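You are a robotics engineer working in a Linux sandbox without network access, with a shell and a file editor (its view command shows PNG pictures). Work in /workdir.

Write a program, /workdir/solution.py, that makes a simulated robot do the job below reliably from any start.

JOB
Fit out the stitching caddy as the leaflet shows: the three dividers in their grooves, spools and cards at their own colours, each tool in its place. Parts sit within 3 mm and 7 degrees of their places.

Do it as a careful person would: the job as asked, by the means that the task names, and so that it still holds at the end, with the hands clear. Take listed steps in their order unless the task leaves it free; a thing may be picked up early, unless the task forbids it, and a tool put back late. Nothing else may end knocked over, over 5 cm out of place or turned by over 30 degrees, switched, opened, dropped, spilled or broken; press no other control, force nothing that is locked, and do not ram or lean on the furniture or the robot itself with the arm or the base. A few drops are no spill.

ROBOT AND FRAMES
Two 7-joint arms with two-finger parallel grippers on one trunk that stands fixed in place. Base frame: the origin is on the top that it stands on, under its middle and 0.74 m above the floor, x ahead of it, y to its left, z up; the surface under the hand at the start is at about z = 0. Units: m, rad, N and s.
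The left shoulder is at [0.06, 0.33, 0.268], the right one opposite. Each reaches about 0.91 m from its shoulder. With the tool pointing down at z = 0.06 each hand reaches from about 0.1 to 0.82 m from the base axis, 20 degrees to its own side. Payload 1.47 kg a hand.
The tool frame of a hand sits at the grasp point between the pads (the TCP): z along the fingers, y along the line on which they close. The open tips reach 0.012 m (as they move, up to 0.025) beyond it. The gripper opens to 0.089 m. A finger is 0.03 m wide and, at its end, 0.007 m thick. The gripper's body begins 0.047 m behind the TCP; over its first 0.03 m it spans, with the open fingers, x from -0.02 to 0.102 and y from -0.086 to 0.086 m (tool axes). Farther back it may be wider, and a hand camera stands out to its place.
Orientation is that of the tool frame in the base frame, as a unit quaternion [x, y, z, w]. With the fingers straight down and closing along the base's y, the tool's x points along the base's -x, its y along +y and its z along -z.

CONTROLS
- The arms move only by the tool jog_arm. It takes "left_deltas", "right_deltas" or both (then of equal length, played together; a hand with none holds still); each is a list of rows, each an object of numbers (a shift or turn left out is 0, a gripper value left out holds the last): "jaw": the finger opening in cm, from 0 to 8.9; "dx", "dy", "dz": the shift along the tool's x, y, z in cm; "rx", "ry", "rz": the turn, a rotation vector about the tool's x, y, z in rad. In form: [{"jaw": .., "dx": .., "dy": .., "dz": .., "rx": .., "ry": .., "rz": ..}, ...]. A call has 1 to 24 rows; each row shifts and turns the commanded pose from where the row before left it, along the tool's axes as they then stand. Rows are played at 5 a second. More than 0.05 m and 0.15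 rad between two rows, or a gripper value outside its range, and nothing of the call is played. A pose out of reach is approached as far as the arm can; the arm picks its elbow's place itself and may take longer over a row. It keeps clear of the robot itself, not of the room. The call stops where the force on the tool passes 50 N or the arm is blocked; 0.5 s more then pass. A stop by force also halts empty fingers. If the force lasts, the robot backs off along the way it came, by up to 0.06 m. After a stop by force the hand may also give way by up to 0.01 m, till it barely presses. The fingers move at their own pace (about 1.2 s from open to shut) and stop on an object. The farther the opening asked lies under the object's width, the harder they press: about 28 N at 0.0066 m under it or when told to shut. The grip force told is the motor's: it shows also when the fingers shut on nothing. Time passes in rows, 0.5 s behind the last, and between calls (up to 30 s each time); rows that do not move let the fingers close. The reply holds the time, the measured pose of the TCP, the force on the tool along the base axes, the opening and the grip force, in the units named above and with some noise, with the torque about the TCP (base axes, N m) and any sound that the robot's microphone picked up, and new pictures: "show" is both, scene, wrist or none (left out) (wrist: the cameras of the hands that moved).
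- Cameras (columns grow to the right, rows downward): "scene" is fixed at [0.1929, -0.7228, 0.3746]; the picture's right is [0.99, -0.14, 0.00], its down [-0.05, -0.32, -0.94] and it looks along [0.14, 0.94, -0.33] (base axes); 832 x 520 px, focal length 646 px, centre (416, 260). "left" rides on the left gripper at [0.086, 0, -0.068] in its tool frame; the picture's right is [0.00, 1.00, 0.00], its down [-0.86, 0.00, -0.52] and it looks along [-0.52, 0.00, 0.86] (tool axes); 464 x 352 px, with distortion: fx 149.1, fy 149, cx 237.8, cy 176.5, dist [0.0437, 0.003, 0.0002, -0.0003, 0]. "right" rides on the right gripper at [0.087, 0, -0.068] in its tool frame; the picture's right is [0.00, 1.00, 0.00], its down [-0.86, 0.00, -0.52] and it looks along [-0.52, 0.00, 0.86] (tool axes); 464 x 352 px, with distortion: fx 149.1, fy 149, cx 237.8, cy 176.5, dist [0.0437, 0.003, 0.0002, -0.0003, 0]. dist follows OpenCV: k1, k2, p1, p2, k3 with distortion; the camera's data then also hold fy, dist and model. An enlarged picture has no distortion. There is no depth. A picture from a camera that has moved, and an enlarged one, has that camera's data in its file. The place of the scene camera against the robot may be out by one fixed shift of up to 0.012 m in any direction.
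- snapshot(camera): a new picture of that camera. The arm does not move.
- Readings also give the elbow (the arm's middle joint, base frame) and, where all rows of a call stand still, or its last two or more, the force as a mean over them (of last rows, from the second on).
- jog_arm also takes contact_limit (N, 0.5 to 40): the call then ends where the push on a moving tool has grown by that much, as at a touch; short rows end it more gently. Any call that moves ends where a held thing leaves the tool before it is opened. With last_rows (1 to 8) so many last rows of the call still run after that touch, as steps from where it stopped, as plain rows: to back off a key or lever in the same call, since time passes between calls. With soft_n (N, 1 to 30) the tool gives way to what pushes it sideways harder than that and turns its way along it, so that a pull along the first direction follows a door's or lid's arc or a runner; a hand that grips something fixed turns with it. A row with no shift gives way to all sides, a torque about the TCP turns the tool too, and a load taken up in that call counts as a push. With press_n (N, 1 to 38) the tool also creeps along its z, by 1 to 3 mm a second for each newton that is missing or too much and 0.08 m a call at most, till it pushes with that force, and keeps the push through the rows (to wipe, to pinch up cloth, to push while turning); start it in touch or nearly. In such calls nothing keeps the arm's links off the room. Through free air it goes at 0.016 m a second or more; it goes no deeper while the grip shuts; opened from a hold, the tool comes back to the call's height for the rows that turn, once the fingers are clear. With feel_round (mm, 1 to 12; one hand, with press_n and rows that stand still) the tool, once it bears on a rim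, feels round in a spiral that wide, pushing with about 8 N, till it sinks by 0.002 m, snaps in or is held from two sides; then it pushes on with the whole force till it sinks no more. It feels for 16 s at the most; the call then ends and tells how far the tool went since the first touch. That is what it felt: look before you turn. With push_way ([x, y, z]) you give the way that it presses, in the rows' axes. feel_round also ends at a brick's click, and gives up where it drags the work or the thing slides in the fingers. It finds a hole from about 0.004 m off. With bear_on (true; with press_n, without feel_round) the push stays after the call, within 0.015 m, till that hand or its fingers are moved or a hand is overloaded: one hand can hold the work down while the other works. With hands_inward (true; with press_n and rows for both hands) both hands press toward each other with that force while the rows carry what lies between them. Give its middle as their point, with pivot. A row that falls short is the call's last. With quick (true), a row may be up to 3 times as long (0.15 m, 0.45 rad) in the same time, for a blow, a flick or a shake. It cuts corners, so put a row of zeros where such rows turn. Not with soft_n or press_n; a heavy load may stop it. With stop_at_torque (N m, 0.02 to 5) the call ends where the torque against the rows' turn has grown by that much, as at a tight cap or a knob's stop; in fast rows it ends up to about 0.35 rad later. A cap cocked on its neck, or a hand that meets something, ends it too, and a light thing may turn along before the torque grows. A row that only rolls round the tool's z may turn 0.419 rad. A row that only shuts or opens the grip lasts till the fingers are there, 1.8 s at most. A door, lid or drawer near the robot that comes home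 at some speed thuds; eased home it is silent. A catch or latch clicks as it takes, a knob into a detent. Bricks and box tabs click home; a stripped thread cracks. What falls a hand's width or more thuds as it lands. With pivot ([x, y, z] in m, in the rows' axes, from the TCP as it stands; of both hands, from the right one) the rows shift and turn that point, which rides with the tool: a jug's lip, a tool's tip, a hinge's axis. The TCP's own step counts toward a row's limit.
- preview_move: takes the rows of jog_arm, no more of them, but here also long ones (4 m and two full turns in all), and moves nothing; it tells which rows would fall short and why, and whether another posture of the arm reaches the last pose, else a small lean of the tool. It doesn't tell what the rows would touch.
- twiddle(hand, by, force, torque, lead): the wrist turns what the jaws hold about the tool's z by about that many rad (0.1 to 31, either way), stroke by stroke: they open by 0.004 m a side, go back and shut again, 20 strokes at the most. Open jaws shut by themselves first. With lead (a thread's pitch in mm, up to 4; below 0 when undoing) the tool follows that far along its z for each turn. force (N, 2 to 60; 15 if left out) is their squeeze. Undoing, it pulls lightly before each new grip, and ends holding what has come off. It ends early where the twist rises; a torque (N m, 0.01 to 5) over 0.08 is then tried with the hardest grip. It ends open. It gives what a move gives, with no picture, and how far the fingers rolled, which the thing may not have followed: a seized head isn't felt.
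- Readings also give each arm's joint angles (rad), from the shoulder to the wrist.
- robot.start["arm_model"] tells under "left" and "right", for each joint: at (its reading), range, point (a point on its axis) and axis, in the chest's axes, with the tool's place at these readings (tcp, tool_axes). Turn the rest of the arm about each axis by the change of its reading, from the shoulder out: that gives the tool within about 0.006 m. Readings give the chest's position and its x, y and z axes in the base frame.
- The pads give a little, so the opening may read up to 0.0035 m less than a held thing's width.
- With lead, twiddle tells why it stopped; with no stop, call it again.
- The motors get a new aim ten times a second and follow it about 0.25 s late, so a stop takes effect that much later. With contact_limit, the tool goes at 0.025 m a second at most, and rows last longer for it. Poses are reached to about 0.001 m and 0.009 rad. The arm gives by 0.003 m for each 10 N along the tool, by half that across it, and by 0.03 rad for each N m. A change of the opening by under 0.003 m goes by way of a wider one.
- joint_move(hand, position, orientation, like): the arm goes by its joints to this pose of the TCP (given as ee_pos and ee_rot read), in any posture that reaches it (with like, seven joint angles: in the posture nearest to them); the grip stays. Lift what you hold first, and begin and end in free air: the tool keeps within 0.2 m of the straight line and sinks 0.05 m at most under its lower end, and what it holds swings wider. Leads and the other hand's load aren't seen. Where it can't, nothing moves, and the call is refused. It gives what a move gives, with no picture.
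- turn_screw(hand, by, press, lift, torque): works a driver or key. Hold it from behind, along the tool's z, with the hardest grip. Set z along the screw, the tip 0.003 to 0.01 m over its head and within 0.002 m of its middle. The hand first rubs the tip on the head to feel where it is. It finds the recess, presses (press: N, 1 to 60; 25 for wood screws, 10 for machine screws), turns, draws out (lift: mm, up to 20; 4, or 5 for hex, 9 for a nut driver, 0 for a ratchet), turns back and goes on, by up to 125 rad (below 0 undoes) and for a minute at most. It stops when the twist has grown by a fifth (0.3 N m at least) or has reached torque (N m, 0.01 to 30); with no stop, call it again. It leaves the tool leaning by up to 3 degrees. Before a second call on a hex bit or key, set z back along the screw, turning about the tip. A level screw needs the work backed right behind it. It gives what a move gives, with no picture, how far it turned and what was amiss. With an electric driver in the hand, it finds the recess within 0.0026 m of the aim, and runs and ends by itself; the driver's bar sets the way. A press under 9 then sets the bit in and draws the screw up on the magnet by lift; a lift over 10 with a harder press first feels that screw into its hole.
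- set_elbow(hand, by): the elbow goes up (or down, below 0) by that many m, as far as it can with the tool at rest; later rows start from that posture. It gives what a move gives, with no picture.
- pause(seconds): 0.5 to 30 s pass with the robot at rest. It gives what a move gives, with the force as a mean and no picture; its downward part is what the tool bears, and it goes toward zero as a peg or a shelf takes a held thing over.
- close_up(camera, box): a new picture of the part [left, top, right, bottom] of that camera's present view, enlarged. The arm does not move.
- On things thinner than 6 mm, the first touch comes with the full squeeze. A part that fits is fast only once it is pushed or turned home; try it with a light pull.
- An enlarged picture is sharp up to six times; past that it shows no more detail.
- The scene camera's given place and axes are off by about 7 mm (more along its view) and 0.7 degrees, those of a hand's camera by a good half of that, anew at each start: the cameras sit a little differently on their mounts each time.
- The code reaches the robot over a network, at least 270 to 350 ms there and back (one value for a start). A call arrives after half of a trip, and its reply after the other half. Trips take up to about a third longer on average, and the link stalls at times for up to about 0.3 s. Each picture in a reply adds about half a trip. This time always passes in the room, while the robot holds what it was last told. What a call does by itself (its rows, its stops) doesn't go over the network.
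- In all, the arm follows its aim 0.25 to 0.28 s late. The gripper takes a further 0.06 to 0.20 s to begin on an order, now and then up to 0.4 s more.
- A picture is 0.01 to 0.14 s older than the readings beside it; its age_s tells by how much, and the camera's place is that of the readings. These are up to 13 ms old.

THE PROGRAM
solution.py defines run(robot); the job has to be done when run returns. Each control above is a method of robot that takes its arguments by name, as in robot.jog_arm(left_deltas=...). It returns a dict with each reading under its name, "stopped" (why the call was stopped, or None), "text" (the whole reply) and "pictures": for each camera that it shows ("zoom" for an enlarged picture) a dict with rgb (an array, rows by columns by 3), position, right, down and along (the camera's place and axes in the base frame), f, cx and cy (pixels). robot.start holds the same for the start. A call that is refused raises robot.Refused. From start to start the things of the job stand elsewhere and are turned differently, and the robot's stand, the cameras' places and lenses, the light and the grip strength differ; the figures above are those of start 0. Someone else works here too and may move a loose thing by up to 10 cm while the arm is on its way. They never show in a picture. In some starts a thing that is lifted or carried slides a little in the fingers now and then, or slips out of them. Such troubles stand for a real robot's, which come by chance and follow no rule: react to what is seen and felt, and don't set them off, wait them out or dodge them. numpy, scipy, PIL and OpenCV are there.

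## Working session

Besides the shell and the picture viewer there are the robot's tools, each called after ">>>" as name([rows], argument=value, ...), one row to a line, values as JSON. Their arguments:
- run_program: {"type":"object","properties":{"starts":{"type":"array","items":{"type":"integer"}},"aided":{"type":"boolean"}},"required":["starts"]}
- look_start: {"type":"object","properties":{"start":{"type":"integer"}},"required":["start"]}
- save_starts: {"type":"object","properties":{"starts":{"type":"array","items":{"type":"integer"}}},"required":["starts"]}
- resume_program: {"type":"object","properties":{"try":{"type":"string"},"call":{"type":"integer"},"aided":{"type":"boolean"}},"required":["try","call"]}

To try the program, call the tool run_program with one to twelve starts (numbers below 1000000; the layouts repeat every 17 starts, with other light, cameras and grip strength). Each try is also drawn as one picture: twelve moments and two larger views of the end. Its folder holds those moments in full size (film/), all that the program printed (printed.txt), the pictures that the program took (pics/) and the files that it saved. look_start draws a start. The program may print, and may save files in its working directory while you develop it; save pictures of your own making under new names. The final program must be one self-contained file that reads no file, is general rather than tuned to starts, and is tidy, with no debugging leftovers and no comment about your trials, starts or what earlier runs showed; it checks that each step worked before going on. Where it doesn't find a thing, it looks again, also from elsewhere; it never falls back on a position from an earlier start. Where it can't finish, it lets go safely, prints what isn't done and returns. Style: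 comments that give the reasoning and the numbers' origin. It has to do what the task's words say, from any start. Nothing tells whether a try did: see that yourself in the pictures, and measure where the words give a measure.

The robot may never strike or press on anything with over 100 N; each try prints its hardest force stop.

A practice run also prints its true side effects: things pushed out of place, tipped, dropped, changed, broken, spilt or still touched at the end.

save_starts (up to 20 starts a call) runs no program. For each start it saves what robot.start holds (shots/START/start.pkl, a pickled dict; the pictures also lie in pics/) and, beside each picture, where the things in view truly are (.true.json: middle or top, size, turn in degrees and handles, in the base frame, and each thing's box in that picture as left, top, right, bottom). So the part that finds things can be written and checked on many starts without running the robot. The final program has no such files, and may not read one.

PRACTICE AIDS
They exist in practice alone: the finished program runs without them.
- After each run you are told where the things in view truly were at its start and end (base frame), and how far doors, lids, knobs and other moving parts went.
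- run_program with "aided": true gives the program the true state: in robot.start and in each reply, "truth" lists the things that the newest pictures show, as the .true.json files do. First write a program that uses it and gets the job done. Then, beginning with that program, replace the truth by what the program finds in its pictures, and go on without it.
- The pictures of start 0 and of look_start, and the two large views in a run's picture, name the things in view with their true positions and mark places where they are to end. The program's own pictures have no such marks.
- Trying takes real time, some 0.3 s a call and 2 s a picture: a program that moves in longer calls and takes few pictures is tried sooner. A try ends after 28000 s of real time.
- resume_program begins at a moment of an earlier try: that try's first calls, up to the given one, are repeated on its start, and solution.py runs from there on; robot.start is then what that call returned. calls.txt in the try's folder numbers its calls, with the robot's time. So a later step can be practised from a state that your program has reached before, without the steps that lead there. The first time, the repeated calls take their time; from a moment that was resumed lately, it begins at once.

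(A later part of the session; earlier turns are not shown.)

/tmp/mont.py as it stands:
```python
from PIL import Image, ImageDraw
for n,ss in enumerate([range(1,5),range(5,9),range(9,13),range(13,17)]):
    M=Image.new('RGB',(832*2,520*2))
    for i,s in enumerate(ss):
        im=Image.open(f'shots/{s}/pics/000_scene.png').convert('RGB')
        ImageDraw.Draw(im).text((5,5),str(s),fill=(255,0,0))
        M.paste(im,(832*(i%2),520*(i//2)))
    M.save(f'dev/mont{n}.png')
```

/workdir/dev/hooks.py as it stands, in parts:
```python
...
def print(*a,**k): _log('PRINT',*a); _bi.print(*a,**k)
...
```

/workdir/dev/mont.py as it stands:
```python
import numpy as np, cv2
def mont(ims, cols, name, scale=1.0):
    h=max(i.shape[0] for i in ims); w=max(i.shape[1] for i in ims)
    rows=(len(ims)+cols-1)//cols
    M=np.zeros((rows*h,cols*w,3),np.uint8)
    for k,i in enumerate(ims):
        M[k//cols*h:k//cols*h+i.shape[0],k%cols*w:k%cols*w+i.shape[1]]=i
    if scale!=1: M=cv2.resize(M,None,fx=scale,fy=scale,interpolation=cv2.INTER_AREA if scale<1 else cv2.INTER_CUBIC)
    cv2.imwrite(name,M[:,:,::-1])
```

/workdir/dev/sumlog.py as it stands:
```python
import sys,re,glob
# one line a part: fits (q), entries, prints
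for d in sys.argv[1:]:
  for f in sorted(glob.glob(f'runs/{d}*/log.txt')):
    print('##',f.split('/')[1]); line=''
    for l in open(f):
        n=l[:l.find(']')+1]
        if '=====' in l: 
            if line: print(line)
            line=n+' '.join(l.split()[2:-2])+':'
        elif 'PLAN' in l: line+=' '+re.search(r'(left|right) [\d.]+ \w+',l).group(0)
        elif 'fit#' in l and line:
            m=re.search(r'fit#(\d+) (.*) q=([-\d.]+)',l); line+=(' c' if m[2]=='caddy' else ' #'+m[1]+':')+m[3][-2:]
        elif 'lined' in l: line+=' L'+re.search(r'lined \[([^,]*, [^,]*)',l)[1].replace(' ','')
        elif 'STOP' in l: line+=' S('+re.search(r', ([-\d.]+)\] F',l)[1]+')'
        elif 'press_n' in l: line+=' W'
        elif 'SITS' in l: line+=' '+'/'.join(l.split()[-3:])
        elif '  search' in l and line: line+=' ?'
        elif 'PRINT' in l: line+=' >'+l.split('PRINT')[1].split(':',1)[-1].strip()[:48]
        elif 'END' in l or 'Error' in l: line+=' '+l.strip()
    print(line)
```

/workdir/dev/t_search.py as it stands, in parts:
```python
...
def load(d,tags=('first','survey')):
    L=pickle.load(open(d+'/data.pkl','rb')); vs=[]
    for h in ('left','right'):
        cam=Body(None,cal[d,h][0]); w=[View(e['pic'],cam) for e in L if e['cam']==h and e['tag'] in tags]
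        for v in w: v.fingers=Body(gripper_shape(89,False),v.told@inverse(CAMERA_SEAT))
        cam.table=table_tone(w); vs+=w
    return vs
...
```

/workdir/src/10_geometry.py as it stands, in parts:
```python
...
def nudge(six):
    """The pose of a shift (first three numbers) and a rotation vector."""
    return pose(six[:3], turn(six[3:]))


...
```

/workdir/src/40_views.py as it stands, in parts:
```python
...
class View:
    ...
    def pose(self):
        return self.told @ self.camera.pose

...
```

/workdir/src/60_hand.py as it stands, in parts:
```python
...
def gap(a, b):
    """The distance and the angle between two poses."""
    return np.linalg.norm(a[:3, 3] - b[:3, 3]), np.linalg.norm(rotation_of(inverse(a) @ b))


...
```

>>> run_program(starts=[0,1,2,5,9,12], aided=true)

```text
start 0: the program ran to its end; ended at 2614 s after 1401 calls; force stops 0; side effects: none; picture: runs/017_start0/film.png
truly, at the start (base frame, m): stitching caddy middle [0.317, 0.055, 0.021], turned -84.0 degrees; handle divider middle [0.476, 0.03, 0.037], turned -90.0 degrees; short divider middle [0.43, 0.113, 0.014], turned -90.0 degrees; short divider middle [0.43, -0.053, 0.014], turned -90.0 degrees; silk spool middle [0.299, 0.33, 0.02], turned 86.0 degrees; silk spool middle [0.168, 0.26, 0.02], turned 158.0 degrees; silk spool middle [0.229, 0.229, 0.02], turned 137.0 degrees; silk spool middle [0.308, 0.257, 0.02], turned 162.0 degrees; floss card middle [0.259, -0.203, 0.023], turned -90.0 degrees; floss card middle [0.259, -0.157, 0.023], turned -90.0 degrees; floss card middle [0.331, -0.203, 0.023], turned -90.0 degrees; floss card middle [0.331, -0.157, 0.023], turned -90.0 degrees; barrel pincushion middle [0.449, 0.222, 0.024],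 turned 96.0 degrees; needle case middle [0.363, -0.246, 0.034], turned -77.0 degrees; steel thimble middle [0.222, -0.247, 0.011], turned -178.0 degrees; caddy leaflet middle [0.629, 0.011, 0.133], turned -89.0 degrees
truly, at the end (base frame, m): stitching caddy middle [0.318, 0.048, 0.021], turned -84.0 degrees; handle divider middle [0.476, 0.03, 0.037], turned -90.0 degrees; short divider middle [0.314, 0.086, 0.022], turned 6.0 degrees; short divider middle [0.322, 0.011, 0.022], turned 6.0 degrees; silk spool middle [0.344, 0.145, 0.028], turned 47.0 degrees; silk spool middle [0.348, 0.111, 0.028], turned -48.0 degrees; silk spool middle [0.273, 0.138, 0.028], turned 113.0 degrees; silk spool middle [0.277, 0.104, 0.028], turned 131.0 degrees; floss card middle [0.36, -0.01, 0.031], turned -84.0 degrees; floss card middle [0.363, -0.046, 0.031], turned -84.0 degrees; floss card middle [0.289, -0.017, 0.031], turned -84.0 degrees; floss card middle [0.291, -0.051, 0.031], turned -84.0 degrees; barrel pincushion middle [0.282, 0.044, 0.032], turned 60.0 degrees; needle case middle [0.352, 0.069, 0.042], turned -22.0 degrees; steel thimble middle [0.451, -0.147, 0.008], turned -136.0 degrees; caddy leaflet middle [0.629, 0.011, 0.133], turned -89.0 degrees
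pink card: it slipped out of the fingers
pink card: the fingers did not get hold of it
thimble: it slipped out of the fingers
thimble: the hand did not get through
thimble: it slipped out of the fingers
thimble: it is nowhere to be seen
budget

start 1: the program ran to its end; ended at 2009 s after 999 calls; force stops 0; side effects: none; picture: runs/017_start1/film.png
truly, at the start (base frame, m): stitching caddy middle [0.258, 0.024, 0.021], turned -111.0 degrees; handle divider middle [0.476, 0.03, 0.037], turned -90.0 degrees; short divider middle [0.43, 0.113, 0.014], turned -90.0 degrees; short divider middle [0.43, -0.053, 0.014], turned -90.0 degrees; silk spool middle [0.276, 0.325, 0.02], turned 49.0 degrees; silk spool middle [0.207, 0.224, 0.02], turned -156.0 degrees; silk spool middle [0.121, 0.226, 0.02], turned 83.0 degrees; silk spool middle [0.299, 0.202, 0.02], turned -95.0 degrees; floss card middle [0.259, -0.203, 0.023], turned -90.0 degrees; floss card middle [0.259, -0.157, 0.023], turned -90.0 degrees; floss card middle [0.331, -0.203, 0.023], turned -90.0 degrees; floss card middle [0.331, -0.157, 0.023], turned -90.0 degrees; barrel pincushion middle [0.028, 0.084, 0.024], turned -91.0 degrees; needle case middle [0.083, -0.1, 0.034], turned -6.0 degrees; steel thimble middle [0.263, -0.254, 0.011], turned 158.0 degrees; caddy leaflet middle [0.609, 0.032, 0.133], turned -87.0 degrees
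truly, at the end (base frame, m): stitching caddy middle [0.256, 0.022, 0.021], turned -111.0 degrees; handle divider middle [0.256, 0.022, 0.045], turned -111.0 degrees; short divider middle [0.27, 0.058, 0.022], turned -21.0 degrees; short divider middle [0.242, -0.013, 0.022], turned -21.0 degrees; silk spool middle [0.325, 0.097, 0.028], turned -16.0 degrees; silk spool middle [0.311, 0.064, 0.028], turned -58.0 degrees; silk spool middle [0.257, 0.124, 0.028], turned 32.0 degrees; silk spool middle [0.244, 0.091, 0.028], turned -147.0 degrees; floss card middle [0.268, -0.046, 0.031], turned -112.0 degrees; floss card middle [0.254, -0.079, 0.031], turned -111.0 degrees; floss card middle [0.201, -0.019, 0.031], turned -111.0 degrees; floss card middle [0.187, -0.053, 0.031], turned -111.0 degrees; barrel pincushion middle [0.222, 0.036, 0.032], turned 131.0 degrees; needle case middle [0.296, 0.025, 0.042], turned 18.0 degrees; steel thimble middle [0.282, -0.007, 0.039], turned 138.0 degrees; folded t-shirt middle [0.345, 0.516, 0.03], turned -89.0 degrees
green spool: the hand did not get through
green spool: the hand did not get through
yellow spool: the hand did not get through
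teal card: the hand did not get through
thimble: the hand did not get through
needle case: the hand did not get through
needle case: the hand did not get through
needle case: the hand did not get through
pincushion: the hand did not get through
pincushion: the fingers did not get hold of it
pincushion: it slipped out of the fingers
pincushion: the hand did not get through
orange card: it is not seen to sit in its place
all parts are in their places

start 2: the program ran to its end; ended at 1975 s after 1001 calls; force stops 0; side effects: none; picture: runs/017_start2/film.png
truly, at the start (base frame, m): stitching caddy middle [0.287, 0.026, 0.021], turned -95.0 degrees; handle divider middle [0.476, 0.03, 0.037], turned -90.0 degrees; short divider middle [0.43, 0.113, 0.014], turned -90.0 degrees; short divider middle [0.43, -0.053, 0.014], turned -90.0 degrees; silk spool middle [0.439, 0.238, 0.02], turned -101.0 degrees; silk spool middle [0.316, 0.186, 0.02], turned 161.0 degrees; silk spool middle [0.389, 0.348, 0.02], turned 63.0 degrees; silk spool middle [0.245, 0.232, 0.02], turned -157.0 degrees; floss card middle [0.259, -0.203, 0.023], turned -90.0 degrees; floss card middle [0.259, -0.157, 0.023], turned -90.0 degrees; floss card middle [0.331, -0.203, 0.023], turned -90.0 degrees; floss card middle [0.331, -0.157, 0.023], turned -90.0 degrees; barrel pincushion middle [0.304, 0.287, 0.024], turned -13.0 degrees; needle case middle [0.208, -0.25, 0.034], turned 145.0 degrees; caddy leaflet middle [0.611, -0.015, 0.133], turned -90.0 degrees; folded t-shirt middle [0.346, 0.516, 0.03], turned -89.0 degrees
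truly, at the end (base frame, m): stitching caddy middle [0.288, 0.027, 0.021], turned -95.0 degrees; handle divider middle [0.288, 0.027, 0.045], turned -95.0 degrees; short divider middle [0.291, 0.065, 0.022], turned -5.0 degrees; short divider middle [0.285, -0.01, 0.022], turned -5.0 degrees; silk spool middle [0.332, 0.12, 0.028], turned -133.0 degrees; silk spool middle [0.329, 0.082, 0.028], turned -89.0 degrees; silk spool middle [0.261, 0.125, 0.028], turned 13.0 degrees; silk spool middle [0.258, 0.089, 0.028], turned -55.0 degrees; floss card middle [0.319, -0.034, 0.031], turned -95.0 degrees; floss card middle [0.316, -0.07, 0.031], turned -95.0 degrees; floss card middle [0.246, -0.028, 0.031], turned -95.0 degrees; floss card middle [0.243, -0.065, 0.031], turned -95.0 degrees; barrel pincushion middle [0.252, 0.03, 0.032], turned 1.0 degrees; needle case middle [0.325, 0.041, 0.042], turned 126.0 degrees; steel thimble middle [0.323, 0.006, 0.039], turned -153.0 degrees; folded t-shirt middle [0.346, 0.516, 0.03], turned -89.0 degrees
blue spool: it is not where it was
yellow spool: it slipped out of the fingers
yellow spool: it slipped out of the fingers
yellow spool: the hand did not get through
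yellow spool: the hand did not get through
yellow spool: the hand did not get through
yellow spool: the hand did not get through
purple card: it is not seen to sit in its place
purple card: it is not seen to sit in its place
pincushion: it is not where it was
pincushion: it is not seen to sit in its place
all parts are in their places

start 5: the program ran to its end; ended at 1245 s after 585 calls; force stops 0; side effects: none; picture: runs/017_start5/film.png
truly, at the start (base frame, m): stitching caddy middle [0.271, 0.338, 0.021], turned -83.0 degrees; handle divider middle [0.476, 0.33, 0.037], turned -90.0 degrees; short divider middle [0.43, 0.413, 0.014], turned -90.0 degrees; short divider middle [0.43, 0.247, 0.014], turned -90.0 degrees; silk spool middle [0.291, 0.572, 0.02], turned -151.0 degrees; silk spool middle [0.077, 0.464, 0.02], turned 16.0 degrees; silk spool middle [0.207, 0.528, 0.02], turned 134.0 degrees; silk spool middle [0.408, 0.528, 0.02], turned -178.0 degrees; floss card middle [0.259, 0.097, 0.023], turned -90.0 degrees; floss card middle [0.259, 0.143, 0.023], turned -90.0 degrees; floss card middle [0.331, 0.097, 0.023], turned -90.0 degrees; floss card middle [0.331, 0.143, 0.023], turned -90.0 degrees; barrel pincushion middle [0.153, 0.632, 0.024], turned 66.0 degrees; needle case middle [0.244, 0.068, 0.034], turned -61.0 degrees; steel thimble middle [0.416, 0.028, 0.011], turned -164.0 degrees; spindle gear middle [0.375, -0.06, 0.037], turned -90.0 degrees
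truly, at the end (base frame, m): stitching caddy middle [0.273, 0.339, 0.021], turned -83.0 degrees; handle divider middle [0.273, 0.339, 0.045], turned 97.0 degrees; short divider middle [0.269, 0.377, 0.022], turned -173.0 degrees; short divider middle [0.278, 0.302, 0.022], turned 7.0 degrees; silk spool middle [0.297, 0.438, 0.028], turned -22.0 degrees; silk spool middle [0.301, 0.403, 0.028], turned 77.0 degrees; silk spool middle [0.226, 0.429, 0.028], turned -155.0 degrees; silk spool middle [0.23, 0.393, 0.028], turned -119.0 degrees; floss card middle [0.317, 0.285, 0.031], turned -83.0 degrees; floss card middle [0.321, 0.25, 0.031], turned -83.0 degrees; floss card middle [0.245, 0.277, 0.031], turned -83.0 degrees; floss card middle [0.25, 0.241, 0.031], turned -83.0 degrees; barrel pincushion middle [0.238, 0.335, 0.032], turned 58.0 degrees; needle case middle [0.307, 0.361, 0.042], turned 4.0 degrees; steel thimble middle [0.311, 0.327, 0.039], turned -170.0 degrees; cone disc middle [0.34, -0.618, 0.005], turned -90.0 degrees
handle divider: it slipped out of the fingers
all parts are in their places

start 9: the program ran to its end; ended at 1520 s after 666 calls; force stops 0; side effects: none; picture: runs/017_start9/film.png
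truly, at the start (base frame, m): stitching caddy middle [0.221, 0.028, 0.021], turned 165.0 degrees; handle divider middle [0.476, 0.03, 0.037], turned -90.0 degrees; short divider middle [0.43, 0.113, 0.014], turned -90.0 degrees; short divider middle [0.43, -0.053, 0.014], turned -90.0 degrees; silk spool middle [0.423, 0.319, 0.02], turned 78.0 degrees; silk spool middle [0.16, 0.178, 0.02], turned -60.0 degrees; silk spool middle [0.267, 0.283, 0.02], turned -65.0 degrees; silk spool middle [0.32, 0.184, 0.02], turned 71.0 degrees; floss card middle [0.259, -0.203, 0.023], turned -90.0 degrees; floss card middle [0.259, -0.157, 0.023], turned -90.0 degrees; floss card middle [0.331, -0.203, 0.023], turned -90.0 degrees; floss card middle [0.331, -0.157, 0.023], turned -90.0 degrees; barrel pincushion middle [0.16, 0.278, 0.024], turned 95.0 degrees; needle case middle [0.472, -0.28, 0.034], turned -65.0 degrees; steel thimble middle [0.375, -0.121, 0.011], turned 67.0 degrees; caddy leaflet middle [0.607, 0.034, 0.133], turned -89.0 degrees
truly, at the end (base frame, m): stitching caddy middle [0.221, 0.029, 0.021], turned 165.0 degrees; handle divider middle [0.221, 0.029, 0.045], turned -15.0 degrees; short divider middle [0.258, 0.019, 0.022], turned -104.0 degrees; short divider middle [0.184, 0.039, 0.022], turned -105.0 degrees; silk spool middle [0.304, -0.03, 0.028], turned 33.0 degrees; silk spool middle [0.27, -0.021, 0.028], turned -86.0 degrees; silk spool middle [0.322, 0.041, 0.028], turned -64.0 degrees; silk spool middle [0.287, 0.049, 0.028], turned 57.0 degrees; floss card middle [0.154, 0.009, 0.031], turned -14.0 degrees; floss card middle [0.12, 0.018, 0.031], turned -15.0 degrees; floss card middle [0.173, 0.078, 0.031], turned -15.0 degrees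; floss card middle [0.139, 0.088, 0.031], turned -15.0 degrees; barrel pincushion middle [0.23, 0.064, 0.032], turned 142.0 degrees; needle case middle [0.228, -0.01, 0.042], turned -125.0 degrees; steel thimble middle [0.194, -0.001, 0.039], turned 37.0 degrees; folded t-shirt middle [0.345, 0.516, 0.03], turned -89.0 degrees
handle divider: it does not go in
all parts are in their places

start 12: the program ran to its end; ended at 1311 s after 598 calls; force stops 0; side effects: none; picture: runs/017_start12/film.png
truly, at the start (base frame, m): stitching caddy middle [0.316, 0.058, 0.021], turned -93.0 degrees; handle divider middle [0.476, 0.03, 0.037], turned -90.0 degrees; short divider middle [0.43, 0.113, 0.014], turned -90.0 degrees; short divider middle [0.43, -0.053, 0.014], turned -90.0 degrees; silk spool middle [0.351, 0.287, 0.02], turned -103.0 degrees; silk spool middle [0.145, 0.068, 0.02], turned -16.0 degrees; silk spool middle [0.373, 0.221, 0.02], turned -66.0 degrees; silk spool middle [0.198, 0.181, 0.02], turned -47.0 degrees; floss card middle [0.259, -0.203, 0.023], turned -90.0 degrees; floss card middle [0.259, -0.157, 0.023], turned -90.0 degrees; floss card middle [0.331, -0.203, 0.023], turned -90.0 degrees; floss card middle [0.331, -0.157, 0.023], turned -90.0 degrees; barrel pincushion middle [0.113, 0.233, 0.024], turned -56.0 degrees; needle case middle [0.088, -0.04, 0.034], turned -11.0 degrees; steel thimble middle [0.42, -0.28, 0.011], turned -38.0 degrees; caddy leaflet middle [0.603, -0.067, 0.133], turned -91.0 degrees
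truly, at the end (base frame, m): stitching caddy middle [0.316, 0.057, 0.021], turned -93.0 degrees; handle divider middle [0.316, 0.057, 0.045], turned -93.0 degrees; short divider middle [0.318, 0.095, 0.022], turned -3.0 degrees; short divider middle [0.313, 0.019, 0.022], turned -3.0 degrees; silk spool middle [0.357, 0.15, 0.028], turned -152.0 degrees; silk spool middle [0.355, 0.114, 0.028], turned 12.0 degrees; silk spool middle [0.285, 0.154, 0.028], turned -112.0 degrees; silk spool middle [0.283, 0.117, 0.028], turned 23.0 degrees; floss card middle [0.348, -0.004, 0.031], turned -93.0 degrees; floss card middle [0.346, -0.04, 0.031], turned -93.0 degrees; floss card middle [0.276, 0.0, 0.031], turned -93.0 degrees; floss card middle [0.274, -0.035, 0.031], turned -93.0 degrees; barrel pincushion middle [0.279, 0.059, 0.032], turned 36.0 degrees; needle case middle [0.353, 0.072, 0.042], turned -43.0 degrees; steel thimble middle [0.35, 0.037, 0.039], turned -12.0 degrees; folded t-shirt middle [0.345, 0.516, 0.03], turned -89.0 degrees
green spool: it is not where it was
all parts are in their places
```

```bash
cd /workdir; python3 dev/sumlog.py 017_start0 017_start1 | cut -c1-900
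```

```text
## 017_start0
[45]short divider: left 0.91 set_in #21:95 #22:94 c85 #24:96 c82 #26:94 L-0.36,-0.33 S(46.6) c86 #28:89 True/0.6/0.3
[77]short divider: left 1.62 set_in #29:92 #30:90 c84 #32:96 c80 #34:95 L-0.58,-0.09 S(71.5) W S(45.9) c88 #36:93 True/0.7/0.4
[109]blue spool: left 1.85 set_in #37:91 #38:91 c88 #40:87 c87 #42:87 L0.18,0.11 S(60.3) c73 #44:92 True/0.8/0.5
[133]green spool: left 1.64 set_in #45:93 #46:91 c87 #48:81 c83 #50:77 #51:76 L1.19,-0.09 S(60.6) c73 #53:87 True/0.9/0.1
[163]yellow spool: left 3.58 set_in #54:95 #55:91 c70 #57:86 c71 #59:76 #60:74 L-0.58,-0.16 S(59.9) c67 #62:89 True/1.2/0.4
[188]red spool: left 1.62 set_in #63:92 #64:89 c84 #66:82 c75 #68:79 L-0.15,0.08 S(59.8) c88 #70:85 True/1.1/0.2
[212]teal card: right 0.04 set_in #71:93 #72:95 c84 #74:88 c82 #76:84 L0.62,-0.01 S(69.3) c70 #78:65 #79:35 #80:79 True/2.0/5.4
[240]orange card: right 0.07 set_in #81:90 #82:94 c89 #84:89 c85 #86:78 L0.09,0.34 S(68.3) c82 #88:95 #89:30 #90:48 True/0.4/0.2
[265]purple card: right 0.31 set_in #91:88 #92:94 c89 #94:94 c84 #96:81 L-0.41,0.01 S(68.2) c69 #98:88 #99:40 #100:46 True/0.5/0.3
[290]pink card: left 0.15 set_in #101:93 #102:88 S(95.8) >it slipped out of the fingers #103:34 #104:39 #105:41 #106:38 #107:32 #108:32 ? ? #109:83 left 6.63 hand_over #110:78 #111:81 #112:77 #113:78 S(242.2) >the fingers did not get hold of it S(27.9) #114:34 #115:38 #116:31 #117:30 #118:34 #119:36 ? ? #120:79 right 4.75 hand_over #121:88 #122:87 #123:81 c86 #125:99 c83 #127:90 L0.08,-0.05 S(74.8) W S(68.9) c71 #129:80 #130:38 #131:50 True/0.6/0.5
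[442]thimble: left 3.5 set_in #132:80 #133:63 S(54.9) >it slipped out of the fingers #134:47 #135:10 ? #136:07 ? #137:77 left 2.45 set_down #138:84 #139:87 S(30.8) #140:48 #141:00 ? ? #142:68 left 1.17 set_down #143:87 >the hand did not get through left 2.22 set_down #144:87 #145:80 S(29.6) #146:50 #147:00 ? ? #148:70 left 2.4 set_down #149:78 #150:77 S(30.8) #151:50 #152:00 ? ? #153:62 right 2.55 set_down #154:90 #155:86 S(36.2) #156:40 #157:00 ? ? #158:70 right 11.62 set_down #159:87 #160:78 S(25.5) #161:45 #162:00 ? ? #163:79 right 3.91 set_in #164:66 #165:77 S(82.9) >it slipped out of the fingers
[790]needle case: right 0.02 set_in #166:97 #167:97 c81 #169:94 c76 #171:88 L-0.33,0.28 S(79.5) c76 #173:90 True/0.9/0.3
[816]pincushion: left 1.19 set_in #174:98 #175:97 c92 #177:91 c88 #179:84 L-0.34,0.08 S(53.0) c64 #181:91 True/0.6/0.2
[841]inspect: c88 #183:96 True/0.7/0.3 #184:94 True/0.2/0.2 #185:86 True/0.8/1.9 #186:85 True/1.0/1.4 #187:86 True/0.6/1.2 #188:93 True/0.9/2.0 #189:59 #190:60 #191:91 True/2.5/6.9 #192:81 #193:77 #194:83 True/0.5/0.8 #195:88 #196:88 #197:85 True/0.9/0.4 #198:84 #199:81 #200:64 True/0.8/0.3 #201:93 True/0.2/0.6 #202:95 True/1.1/0.7
[853]thimble: #203:53 #204:00 ? ? #205:34 ? #206:35 #207:55 #208:00 ? ? #209:28 ? #210:59 #211:00 ? ? #212:31 ? #213:35 #214:28 ? #215:28 #216:39 #217:08 ? ? #218:35 #219:65 #220:00 ? ? #221:27 ? #222:28 ? #223:33 >it is nowhere to be seen
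[1081]inspect: c87 #225:96 True/0.8/0.3 #226:93 True/0.3/0.2 #227:87 True/0.8/1.7 #228:85 True/1.0/1.6 #229:86 True/0.5/1.3 #230:90 True/0.9/2.1 #231:59 #232:62 #233:91 False/2.3/7.2 #234:85 #235:82 #236:83 True/0.5/0.5 #237:88 #238:87 #239:88 True/0.8/0.3 #240:86 #241:83 #242:85 True/0.5/1.2 #243:92 True/0.2/0.4 #244:95 True/1.2/0.2
[1093]teal card: #245:64 #246:63 #247:90 #248:30 #249:29 #250:31 ? #251:47 #252:39 #253:81 ? #254:81 right 0.54 set_in #255:89 #256:89 c36 c87 c83 #260:74 #261:84 c76 #263:78 L-0.48,-0.09 S(82.1) W S(75.3) c72 #265:93 #266:96 #267:95 True/1.4/0.2
[1165]thimble: #268:55 #269:00 ? ? #270:34 ? #271:31 ? #272:60 #273:00 ? ? #274:33 #275:23 ? #276:23 #277:65 #278:00 ? ? #279:32 ? #280:35 #281:33 ? #282:33 #283:47 #284:00 ? ? #285:35 ? #286:17 ? #287:24 #288:83 #289:00 ? [1401] END cpu 414 MB 400
## 017_start1
[45]short divider: left 0.87 set_in #21:96 #22:95 c86 #24:95 c83 #26:96 L0.2,0.11 S(46.5) c88 #28:97 True/0.6/0.4
[78]short divider: left 1.3 set_in #29:95 #30:91 c86 #32:96 c84 #34:96 L-0.34,0.21 S(73.3) W S(47.4) c88 #36:93 True/0.8/0.5
[109]blue spool: left 1.85 set_in #37:93 #38:93 c86 #40:87 c84 #42:86 L0.06,-0.6 S(60.7) c81 #44:91 True/1.0/0.2
[133]green spool: left 3.23 set_in #45:90 >the hand did not get through left 3.23 set_in #46:91 >the hand did not get through left 3.23 set_in #47:90 #48:78 c83 #50:85 c78 #52:80 L-0.2,-0.27 S(61.5) c67 #54:85 True/1.0/0.3
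[179]yellow spool: right 2.02 set_in #55:94 >the hand did not get through right 2.11 set_in #56:94 #57:92 c82 #59:84 c81 #61:79 L0.4,0.47 S(60.3) c83 #63:95 True/1.0/0.2
[214]red spool: left 1.67 set_in #64:96 #65:93 c75 #67:81 c74 #69:75 #70:78 L0.66,0.54 S(61.1) c83 #72:92 True/1.2/0.2
[243]teal card: left 1.08 set_in #73:93 >the hand did not get through left 1.08 set_in #74:92 #75:89 c84 #77:97 c84 #79:92 L0.12,0.32 S(68.2) c81 #81:91 #82:35 #83:40 True/0.8/0.0
[277]orange card: left 0.5 set_in #84:95 #85:93 c88 #87:96 c91 #89:93 L-0.41,0.12 S(67.5) c89 #91:30 #92:37 #93:88 True/2.2/5.9
[303]purple card: left 0.36 set_in #94:94 #95:82 c85 #97:95 c88 #99:89 L0.48,-0.04 S(67.3) c82 #101:89 #102:46 #103:86 True/0.8/0.1
[332]pink card: left 0.16 set_in #104:91 #105:80 c88 #107:95 c90 #109:93 L0.39,0.01 S(74.5) W S(67.6) c81 #111:87 #112:46 #113:80 True/0.6/0.1
[357]thimble: left 2.62 set_in #114:60 >the hand did not get through left 2.62 set_in #115:67 #116:80 c84 #118:82 c77 #120:89 L0.31,0.6 S(58.2) c84 #122:88 True/0.6/0.8
[393]needle case: right 3.81 set_in #123:97 >the hand did not get through right 3.81 set_in #124:99 >the hand did not get through right 3.81 set_in #125:99 >the hand did not get through right 4.24 set_in #126:97 #127:83 c87 #129:94 c85 #131:90 L0.12,0.06 S(76.2) c82 #133:96 True/0.2/0.3
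[446]pincushion: right 7.62 set_down #134:00 #135:87 >the hand did not get through #136:45 #137:05 ? ? #138:93 right 3.3 set_down #139:99 #140:95 S(33.1) #141:42 #142:03 ? ? #143:95 right 1.36 set_in #144:97 #145:97 >the fingers did not get hold of it #146:46 #147:00 ? ? #148:94 right 1.52 set_in #149:97 #150:96 S(69.6) >it slipped out of the fingers #151:40 #152:06 ? ? #153:93 right 3.07 set_in #154:00 >the hand did not get through right 1.85 set_in #155:99 #156:98 c84 #158:90 c95 #160:80 L0.46,0.14 S(52.6) c77 #162:91 True/0.3/0.5
[682]inspect: c92 #164:94 True/0.7/0.3 #165:93 True/1.0/0.1 #166:91 True/1.1/0.5 #167:93 True/0.5/0.7 #168:84 True/0.6/0.6 #169:90 True/0.7/1.4 #170:87 #171:86 #172:87 True/1.1/0.2 #173:70 #174:58 #175:82 False/2.5/7.8 #176:90 #177:80 #178:92 True/1.3/1.2 #179:86 #180:87 #181:83 True/0.6/0.6 #182:84 True/1.0/0.9 #183:91 True/0.4/0.4 #184:94 True/1.0/0.2
[695]orange card: #185:61 #186:64 #187:89 #188:30 #189:26 #190:25 ? ? #191:30 #192:43 #193:44 #194:88 ? #195:88 left 0.79 set_in #196:91 #197:92 c85 #199:96 c84 #201:92 L-0.65,-0.29 S(77.5) W S(69.0) c82 #203:41 #204:56 #205:26 False/2.0/3.5 >it is not seen to sit in its place #206:53 #207:90 #208:51 #209:28 #210:26 #211:23 ? #212:91 #213:73 #214:29 ? #215:91
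[802]inspect: c90 #217:95 True/0.8/0.2 #218:93 True/1.0/0.2 #219:91 True/0.9/0.7 #220:91 True/0.4/0.9 #221:83 True/0.6/0.4 #222:88 True/0.7/1.5 #223:85 #224:80 #225:85 True/1.1/0.5 #226:62 #227:89 #228:66 True/2.6/6.6 #229:90 #230:79 #231:78 True/1.2/0.3 #232:87 #233:85 #234:85 True/0.7/0.6 #235:84 True/1.0/0.7 #236:91 True/0.5/0.5 #237:95 True/1.0/1.4
[815]handle divider: left 2.33 set_in #238:93 #239:96 c87 #241:91 c79 #243:94 L0.46,0.42 S(112.2) W S(87.7) c90 #245:91 True/0.6/0.1
[851]inspect: c91 #247:93 True/0.4/0.2 #248:90 True/0.4/0.2 #249:84 True/1.2/1.2 #250:90 True/0.6/1.0 #251:87 True/0.5/0.5 #252:89 True/0.6/1.6 #253:85 #254:83 #255:85 True/0.7/1.4 #256:63 #257:88 #258:61 False/2.8/7.2 #259:91 #260:79 #261:90 True/1.0/0.5 #262:85 #263:85 #264:86 True/0.5/0.7 #265:84 True/1.0/0.9 #266:94 True/0.3/0.8 #267:97 True/1.1/0.4 #268:91 True/0.5/0.1
[863]orange card: #269:53 #270:81 #271:50 #272:28 #273:28 #274:25 ? #275:44 #276:61 #277:31 ? #278:61 ? #279:00 ? #280:24 #281:59 #282:88 #283:53 #284:22 #285:24 #286:20 ? #287:44 #288:92 #289:33 ? #290:92 left 1.05 set_in #291:88 #292:94 c86 #294:99 c82 #296:92 L-0.76,1.26 S(68.3) c81 #298:88 #299:44 #300:89 True/0.9/0.5
[985]inspect: c91 #302:94 True/0.5/0.1 #303:92 True/0.6/0.1 #304:83 True/1.0/1.3 #305:90 True/0.6/0.9 #306:85 True/0.4/0.4 #307:88 True/0.6/1.7 #308:86 #309:82 #310:85 True/1.0/0.5 #311:88 #312:80 #313:76 True/1.2/0.4 #314:89 #315:80 #316:78 True/1.1/0.4 #317:86 #318:86 #319:86 True/0.6/0.5 #320:86 True/1.1/0.5 #321:93 True/0.4/0.7 #322:97 True/1.1/0.7 #323:91 True/0.2/0.1 >all parts are in their places [999] END cpu 350 MB 336
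## 017_start12
[45]short divider: left 0.89 set_in #21:93 #22:92 c83 #24:89 c84 #26:85 L0.85,0.5 S(45.2) c86 #28:91 True/0.6/0.5
[81]short divider: left 1.31 set_in #29:91 #30:90 c83 #32:91 c79 #34:93 L0.56,0.19 S(45.9) c88 #36:87 True/0.8/0.3
[114]blue spool: right 1.89 set_in #37:87 #38:82 c80 #40:80 c78 #42:83 L-0.37,0.66 S(61.4) c85 #44:87 True/0.8/0.1
[141]green spool: right 1.61 set_in #45:81 #46:38 >it is not where it was #47:19 #48:00 ? ? #49:70 left 1.62 set_in #50:94 #51:85 c91 #53:75 #54:79 c77 #56:79 L0.36,-0.1 S(60.6) c76 #58:90 True/1.3/0.2
[209]yellow spool: right 2.43 set_in #59:92 #60:91 c76 #62:86 c76 #64:84 L-0.58,-0.42 S(60.5) c76 #66:96 True/1.1/0.1
[235]red spool: left 1.62 set_in #67:90 #68:85 c78 #70:93 c80 #72:90 L-0.44,0.14 S(61.4) c91 #74:84 True/0.8/0.1
[260]teal card: right 0.08 set_in #75:95 #76:94 c80 #78:94 c75 #80:86 L0.31,-0.03 S(69.8) c73 #82:89 #83:81 #84:56 True/0.5/0.2
[286]orange card: right 0.11 set_in #85:91 #86:88 c86 #88:96 c90 #90:85 L-0.08,-0.22 S(68.9) c90 #92:91 #93:31 #94:53 True/0.5/0.2
[310]purple card: right 0.08 set_in #95:93 #96:93 c85 #98:98 c81 #100:81 L-0.01,-0.23 S(68.2) c75 #102:86 #103:33 #104:46 True/0.3/0.3
[335]pink card: left 0.15 set_in #105:92 #106:79 c90 #108:93 c83 #110:83 L-0.36,-0.1 S(69.8) c76 #112:88 #113:43 #114:45 True/0.5/0.4
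[360]thimble: right 2.27 set_in #115:66 #116:65 c82 #118:81 c85 #120:90 L-0.85,0.1 S(58.5) c81 #122:83 True/0.6/0.8
[386]needle case: left 4.11 set_in #123:96 #124:86 c83 #126:79 c78 #128:72 #129:94 L0.51,-0.3 S(78.1) c75 #131:90 True/0.4/0.4
[415]pincushion: left 3.01 set_down #132:00 #133:96 S(39.0) #134:33 #135:11 ? ? #136:89 left 1.65 set_in #137:99 #138:99 c92 #140:89 c88 #142:83 L0.29,-0.34 S(53.2) c79 #144:87 True/0.8/0.3
[501]inspect: c91 #146:91 True/0.8/0.1 #147:91 True/0.9/0.2 #148:87 True/0.7/0.1 #149:87 True/0.7/2.0 #150:84 True/0.7/0.9 #151:91 True/0.4/1.2 #152:83 #153:82 #154:84 True/0.4/0.7 #155:85 #156:87 #157:75 True/0.5/2.1 #158:86 #159:86 #160:87 True/0.4/0.3 #161:83 #162:83 #163:83 True/1.0/0.9 #164:85 True/0.6/0.0 #165:89 True/0.6/0.6 #166:88 True/0.7/1.2
[513]handle divider: right 3.09 set_in #167:89 #168:90 c76 #170:91 c75 #172:93 L0.64,-0.12 S(113.5) W S(109.9) W S(106.0) W S(105.7) c82 #174:68 c75 #176:80 c79 #178:80 L0.06,-0.26 S(105.7) W S(106.1) W S(105.6) W S(105.7) c82 #180:77 c74 #182:71 #183:84 c74 #185:83 L0.15,-0.16 S(87.5) c79 #187:85 True/0.4/0.1
[584]inspect: c89 #189:88 True/0.3/0.3 #190:93 True/0.6/0.3 #191:85 True/0.7/1.1 #192:87 True/0.8/1.8 #193:79 True/0.9/1.1 #194:87 True/0.6/1.0 #195:79 #196:81 #197:82 True/0.9/1.2 #198:87 #199:76 #200:73 True/0.5/0.2 #201:86 #202:85 #203:85 True/0.5/0.3 #204:86 #205:84 #206:72 True/0.8/0.2 #207:90 True/0.6/0.1 #208:92 True/0.8/0.4 #209:93 True/0.6/0.7 #210:92 True/1.0/0.1 >all parts are in their places [598] END cpu 223 MB 332
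```

```bash
cd /workdir; grep -h -B3 "PRINT.*did not get through" runs/017_start*/log.txt | grep -v "fit#\|  met" | cut -c1-260; grep -h END runs/017*/log.txt
```

```text
[560] jog l 4  t 1130.4 [164.1, -99.8, 133.2] F [-0.8, 0.5, 1.1] o 28.3 0.1 q7 -0.101  
[561] jog l 24 {'contact_limit': 8} t 1136.0 [163.1, -102.1, 70.3] F [0.6, 0.8, -0.5] o 28.3 0.1 q7 -0.066  
[561] PRINT thimble: the hand did not get through
--
[141] jog l 4  t 296.6 [131.6, 205.9, 133.7] F [-0.2, 0.5, -0.3] o 40.2 0.2 q7 -0.019  
[142] jog l 21 {'contact_limit': 8} t 301.7 [132.4, 208.6, 79.6] F [-0.6, -0.4, 0.5] o 40.2 0.0 q7 -0.023  
[142] PRINT green spool: the hand did not get through
--
[151] jog l 4  t 314.8 [131.8, 206.0, 133.8] F [0.6, -0.6, 0.6] o 40.2 0.0 q7 -0.012  
[152] jog l 22 {'contact_limit': 8} t 320.1 [129.2, 204.7, 76.5] F [-0.1, 0.9, 0.0] o 40.2 0.1 q7 -0.007  
[152] PRINT green spool: the hand did not get through
--
[188] jog r 4  t 394.1 [220.3, 218.2, 136.9] F [0.0, 0.9, -0.3] o 40.4 0.1 q7 1.236  
[188] PRINT yellow spool: the hand did not get through
--
[251] jog l 4  t 524.2 [327.3, -155.4, 137.6] F [0.2, 0.0, 0.5] o 12.3 0.0 q7 1.096  
[251] PRINT teal card: the hand did not get through
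--
[365] jog l 4  t 745.5 [265.9, -254.2, 133.2] F [0.1, -0.2, 0.3] o 28.9 0.2 q7 -0.346  
[366] jog l 24 {'contact_limit': 8} t 751.1 [263.1, -257.0, 68.1] F [-0.5, 0.0, -0.2] o 28.9 0.1 q7 -0.335  
[367] jog l 5 {'contact_limit': 8} t 752.9 [263.3, -257.2, 59.5] F [0.6, 0.4, -0.5] o 28.9 0.0 q7 -0.335  
[367] PRINT thimble: the hand did not get through
--
[402] jog r 4  t 824.9 [108.4, -91.1, 139.7] F [0.2, 0.1, -0.8] o 28.9 0.1 q7 0.599  
[402] PRINT needle case: the hand did not get through
--
[410] jog r 4  t 837.4 [105.1, -93.5, 140.3] F [0.3, 0.1, 0.2] o 28.9 0.1 q7 0.592  
[410] PRINT needle case: the hand did not get through
--
[418] jog r 4  t 850.0 [109.9, -94.7, 135.4] F [0.5, 0.0, 0.2] o 28.9 0.1 q7 0.579  
[418] PRINT needle case: the hand did not get through
--
[460] jog r 1  t 949.6 [41.7, 91.8, 32.1] F [0.4, 0.0, -0.2] o 38.2 28.3 q7 -2.892  
[461] jog r 7 {'contact_limit': 12} t 952.0 [42.3, 91.2, 46.9] F [-0.2, -0.3, -1.2] o 38.2 28.1 q7 -2.876  
[462] jog r 24  t 957.8 [310.4, -16.6, 123.7] F [0.4, 0.5, -0.1] o 37.5 27.9 q7 -2.651  
[462] PRINT pincushion: the hand did not get through
--
[652] jog r 4  t 1305.7 [421.6, -156.1, 131.7] F [0.6, 0.2, 0.2] o 48.8 0.0 q7 0.826  
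[652] PRINT pincushion: the hand did not get through
--
[315] jog r 5  t 654.7 [224.8, 155.1, 180.1] F [-0.1, -0.9, -0.2] o 40.9 0.1 q7 -0.099  
[315] PRINT yellow spool: the hand did not get through
--
[323] jog r 5  t 672.0 [230.0, 155.5, 175.5] F [-0.1, -0.4, 0.8] o 40.9 0.1 q7 -0.106  
[323] PRINT yellow spool: the hand did not get through
--
[331] jog r 5  t 690.0 [232.6, 157.8, 176.2] F [0.2, 0.0, -0.2] o 40.9 0.1 q7 -0.112  
[331] PRINT yellow spool: the hand did not get through
--
[339] jog r 5  t 707.7 [230.4, 156.7, 177.8] F [-0.6, 0.0, 0.2] o 40.9 0.0 q7 -0.103  
[339] PRINT yellow spool: the hand did not get through
[1401] END cpu 414 MB 400
[999] END cpu 350 MB 336
[598] END cpu 223 MB 332
[1001] END cpu 390 MB 337
[585] END cpu 232 MB 328
[666] END cpu 334 MB 330
```

```bash
cd /workdir; cat > dev/t_aim.py <<'EOF'
from lib import *
# the commanded pose, summed from the rows, against the readings
def walk(name):
    start,rec=pickle.load(open(f'runs/{name}/rec.pkl','rb'))
    rd=lambda r,h:pose(r[h+'_ee_pos'],Rotation.from_quat(r[h+'_ee_rot']).as_matrix())
    aim={h:rd(start,h) for h in('left','right')}
    for i,(nm,kw,r) in enumerate(rec):
        if nm=='joint_move' and isinstance(r,dict):
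            h=kw['hand']; a=pose(kw['position'],Rotation.from_quat(kw['orientation']).as_matrix())
        elif nm=='jog_arm' and isinstance(r,dict):
            h='left' if 'left_deltas' in kw else 'right'; a=aim[h]
            for row in kw[h+'_deltas']: a=a@nudge(np.array([row['dx']/100,row['dy']/100,row['dz']/100,row['rx'],row['ry'],row['rz']]))
        else: continue
        g=gap(a,rd(r,h)); ok=not r['stopped'] and g[0]<0.003 and g[1]<0.025
        yield i+1,nm,h,kw,r,a,rd(r,h),g,ok
        aim[h]=a if ok and 'press_n' not in kw else rd(r,h)
if __name__=='__main__':
    name=sys.argv[1]; a,b=map(int,sys.argv[2].split('-'))
    for i,nm,h,kw,r,A,B,g,ok in walk(name):
        if a<=i<=b: print(i,nm[:3],h[0],len(kw.get(h+'_deltas',[])),kw.get('contact_limit',''),np.round(A[:3,3]*1000,1),'off',np.round((B[:3,3]-A[:3,3])*1000,1),round(g[1],3),'' if ok else 'NOT',r[h+'_joint angles'],r['clock'],[l for l in r['text'].split('\n') if not l.startswith(('left','right','chest','clock'))][:2] if not ok else '')
EOF
python3 dev/t_aim.py 017_start1 134-164 | cut -c1-250; python3 dev/t_aim.py 017_start1 245-252 | cut -c1-250; python3 dev/t_aim.py 017_start2 308-316 | cut -c1-250
```

```text
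134 jog l 4  [284.3  79.5 199.7] off [1.7 0.4 2. ] 0.0  [0.867, -0.422, -0.03, 2.529, -0.014, 1.038, -1.087] 287.4 
135 joi l 0  [242.2  20.4 259.7] off [ 0.1 -0.3 -0. ] 0.006  [1.007, -0.394, 0.031, 2.337, 0.007, 1.197, -0.014] 289.6 
138 jog l 1  [242.2  20.4 259.7] off [ 0.2 -0.1 -0.3] 0.006  [1.007, -0.394, 0.031, 2.339, 0.009, 1.196, -0.016] 291.8 
139 jog l 8  [189.6 209.4 135.2] off [-0.5 -1.3 -4.2] 0.004 NOT [0.901, -0.398, -0.028, 2.721, -0.099, 1.361, -0.122] 294.2 []
141 jog l 4  [132.5 206.2 131. ] off [-0.9 -0.3  2.7] 0.004  [1.014, -0.534, 0.033, 2.81, 0.012, 1.415, -0.019] 296.6 
142 jog l 21 8 [132.5 206.2  76.2] off [-0.1  2.4  3.4] 0.004 NOT [1.004, -0.38, 0.038, 2.887, 0.009, 1.185, -0.023] 301.7 []
143 jog l 4  [132.4 208.6 134.5] off [ 0.8 -3.   1.2] 0.0 NOT [0.998, -0.532, 0.044, 2.803, 0.014, 1.421, -0.026] 303.3 []
144 jog l 4  [133.2 205.6 199.5] off [-1.7  1.  -2.1] 0.0  [1.019, -0.644, 0.023, 2.684, 0.009, 1.649, -0.017] 306.6 
145 joi l 0  [240.5  17.7 259.9] off [-0.5 -0.   0. ] 0.007  [0.988, -0.386, 0.054, 2.327, 0.017, 1.204, -0.017] 308.2 
148 jog l 1  [240.5  17.7 259.9] off [-0.5  0.1 -0.1] 0.005  [0.988, -0.389, 0.054, 2.33, 0.017, 1.201, -0.017] 309.9 
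149 jog l 8  [189.  208.4 134.5] off [2.5 2.1 0.2] 0.005 NOT [0.908, -0.403, -0.045, 2.714, -0.11, 1.377, -0.129] 312.4 []
151 jog l 4  [132.8 206.1 134.7] off [-1.  -0.1 -0.9] 0.003  [1.019, -0.532, 0.026, 2.808, 0.01, 1.415, -0.012] 314.8 
152 jog l 22 8 [132.8 206.1  76.3] off [-3.6 -1.4  0.2] 0.004 NOT [1.018, -0.361, 0.042, 2.883, 0.021, 1.169, -0.007] 320.1 []
153 jog l 4  [129.2 204.7 134.6] off [-0.3  1.8  2.7] 0.0 NOT [1.009, -0.55, 0.044, 2.808, 0.021, 1.431, -0.014] 321.7 []
154 jog l 4  [128.9 206.5 199.6] off [-0.3 -1.  -1.8] 0.0  [1.03, -0.644, 0.023, 2.684, 0.014, 1.651, -0.003] 325.0 
155 joi l 0  [240.8  18.1 259.9] off [-0.3 -0.5  0.5] 0.008  [0.995, -0.382, 0.042, 2.323, 0.023, 1.21, -0.024] 326.5 
158 jog l 1  [240.8  18.1 259.9] off [-0.4 -0.4  0.5] 0.004  [0.995, -0.387, 0.047, 2.328, 0.017, 1.204, -0.021] 328.2 
159 jog l 8  [189.3 208.3 134.6] off [-1.7  2.5  0.4] 0.006 NOT [0.918, -0.412, -0.049, 2.721, -0.105, 1.382, -0.119] 330.7 []
161 jog l 4  [131.  208.5 135.6] off [ 0.6 -0.6 -0.4] 0.006  [0.998, -0.541, 0.045, 2.81, 0.016, 1.424, -0.024] 333.0 
162 jog l 22 8 [130.8 208.5  76.8] off [ 1.9 -2.2 -0.1] 0.006  [0.99, -0.358, 0.058, 2.882, 0.017, 1.171, -0.023] 338.3 
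164 jog l 14 3 [123.  221.6  51.4] off [ 1.7 -3.4  0.4] 0.004 NOT [0.99, -0.314, 0.065, 2.946, 0.023, 1.063, -0.021] 342.8 []
245 joi l 0  [235.9  16.1 259.5] off [-0.4 -0.3  0.1] 0.003  [1.035, -0.393, 0.021, 2.335, 0.012, 1.197, -0.016] 516.7 
248 jog l 1  [235.9  16.1 259.5] off [-0.3 -0.1 -0.3] 0.005  [1.033, -0.393, 0.023, 2.335, 0.012, 1.197, -0.019] 519.0 
249 jog l 10  [ 330.1 -104.9  140. ] off [-1.6  1.4 -0.8] 0.003  [0.953, 0.232, 0.068, 2.019, -0.023, 0.89, 1.03] 521.9 
251 jog l 4  [ 331.  -156.5  139.2] off [-3.7  1.1 -1.6] 0.003 NOT [0.991, 0.374, 0.086, 1.822, -0.038, 0.949, 1.096] 524.2 []
252 jog l 4  [ 327.3 -155.4  199.8] off [ 0.2 -0.9  2.2] 0.0  [0.986, 0.305, 0.094, 1.726, -0.031, 1.112, 1.093] 526.0 
308 joi l 0  [251.4 599.5 329.6] off [ 1.4 -0.5 -0.3] 0.003  [-0.942, -0.503, -0.005, 2.222, 0.0, 1.422, 0.0] 645.4 
309 joi r 0  [ 2.068e+02 -1.000e-01  2.604e+02] off [ 0.   0.6 -0.4] 0.003  [1.129, -0.384, 0.019, 2.327, 0.009, 1.201, -0.009] 648.7 
312 jog r 1  [ 2.068e+02 -1.000e-01  2.604e+02] off [ 0.2  0.7 -0.5] 0.003  [1.129, -0.384, 0.021, 2.327, 0.009, 1.201, -0.009] 651.0 
313 jog r 9  [234.3 238.7 134.9] off [-10.  -84.2  44.4] 0.291 NOT [1.218, 0.412, 0.147, 1.621, -0.265, 1.414, -0.098] 652.8 []
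315 jog r 5  [292.6 230.1 179. ] off [-67.8 -75.    1.1] 0.296 NOT [1.218, 0.414, 0.147, 1.618, -0.265, 1.415, -0.099] 654.7 []
316 jog r 3  [224.8 155.1 199.5] off [ 0.1 -0.8 -0.6] 0.0  [1.216, 0.396, 0.15, 1.588, -0.262, 1.461, -0.11] 664.1 
```

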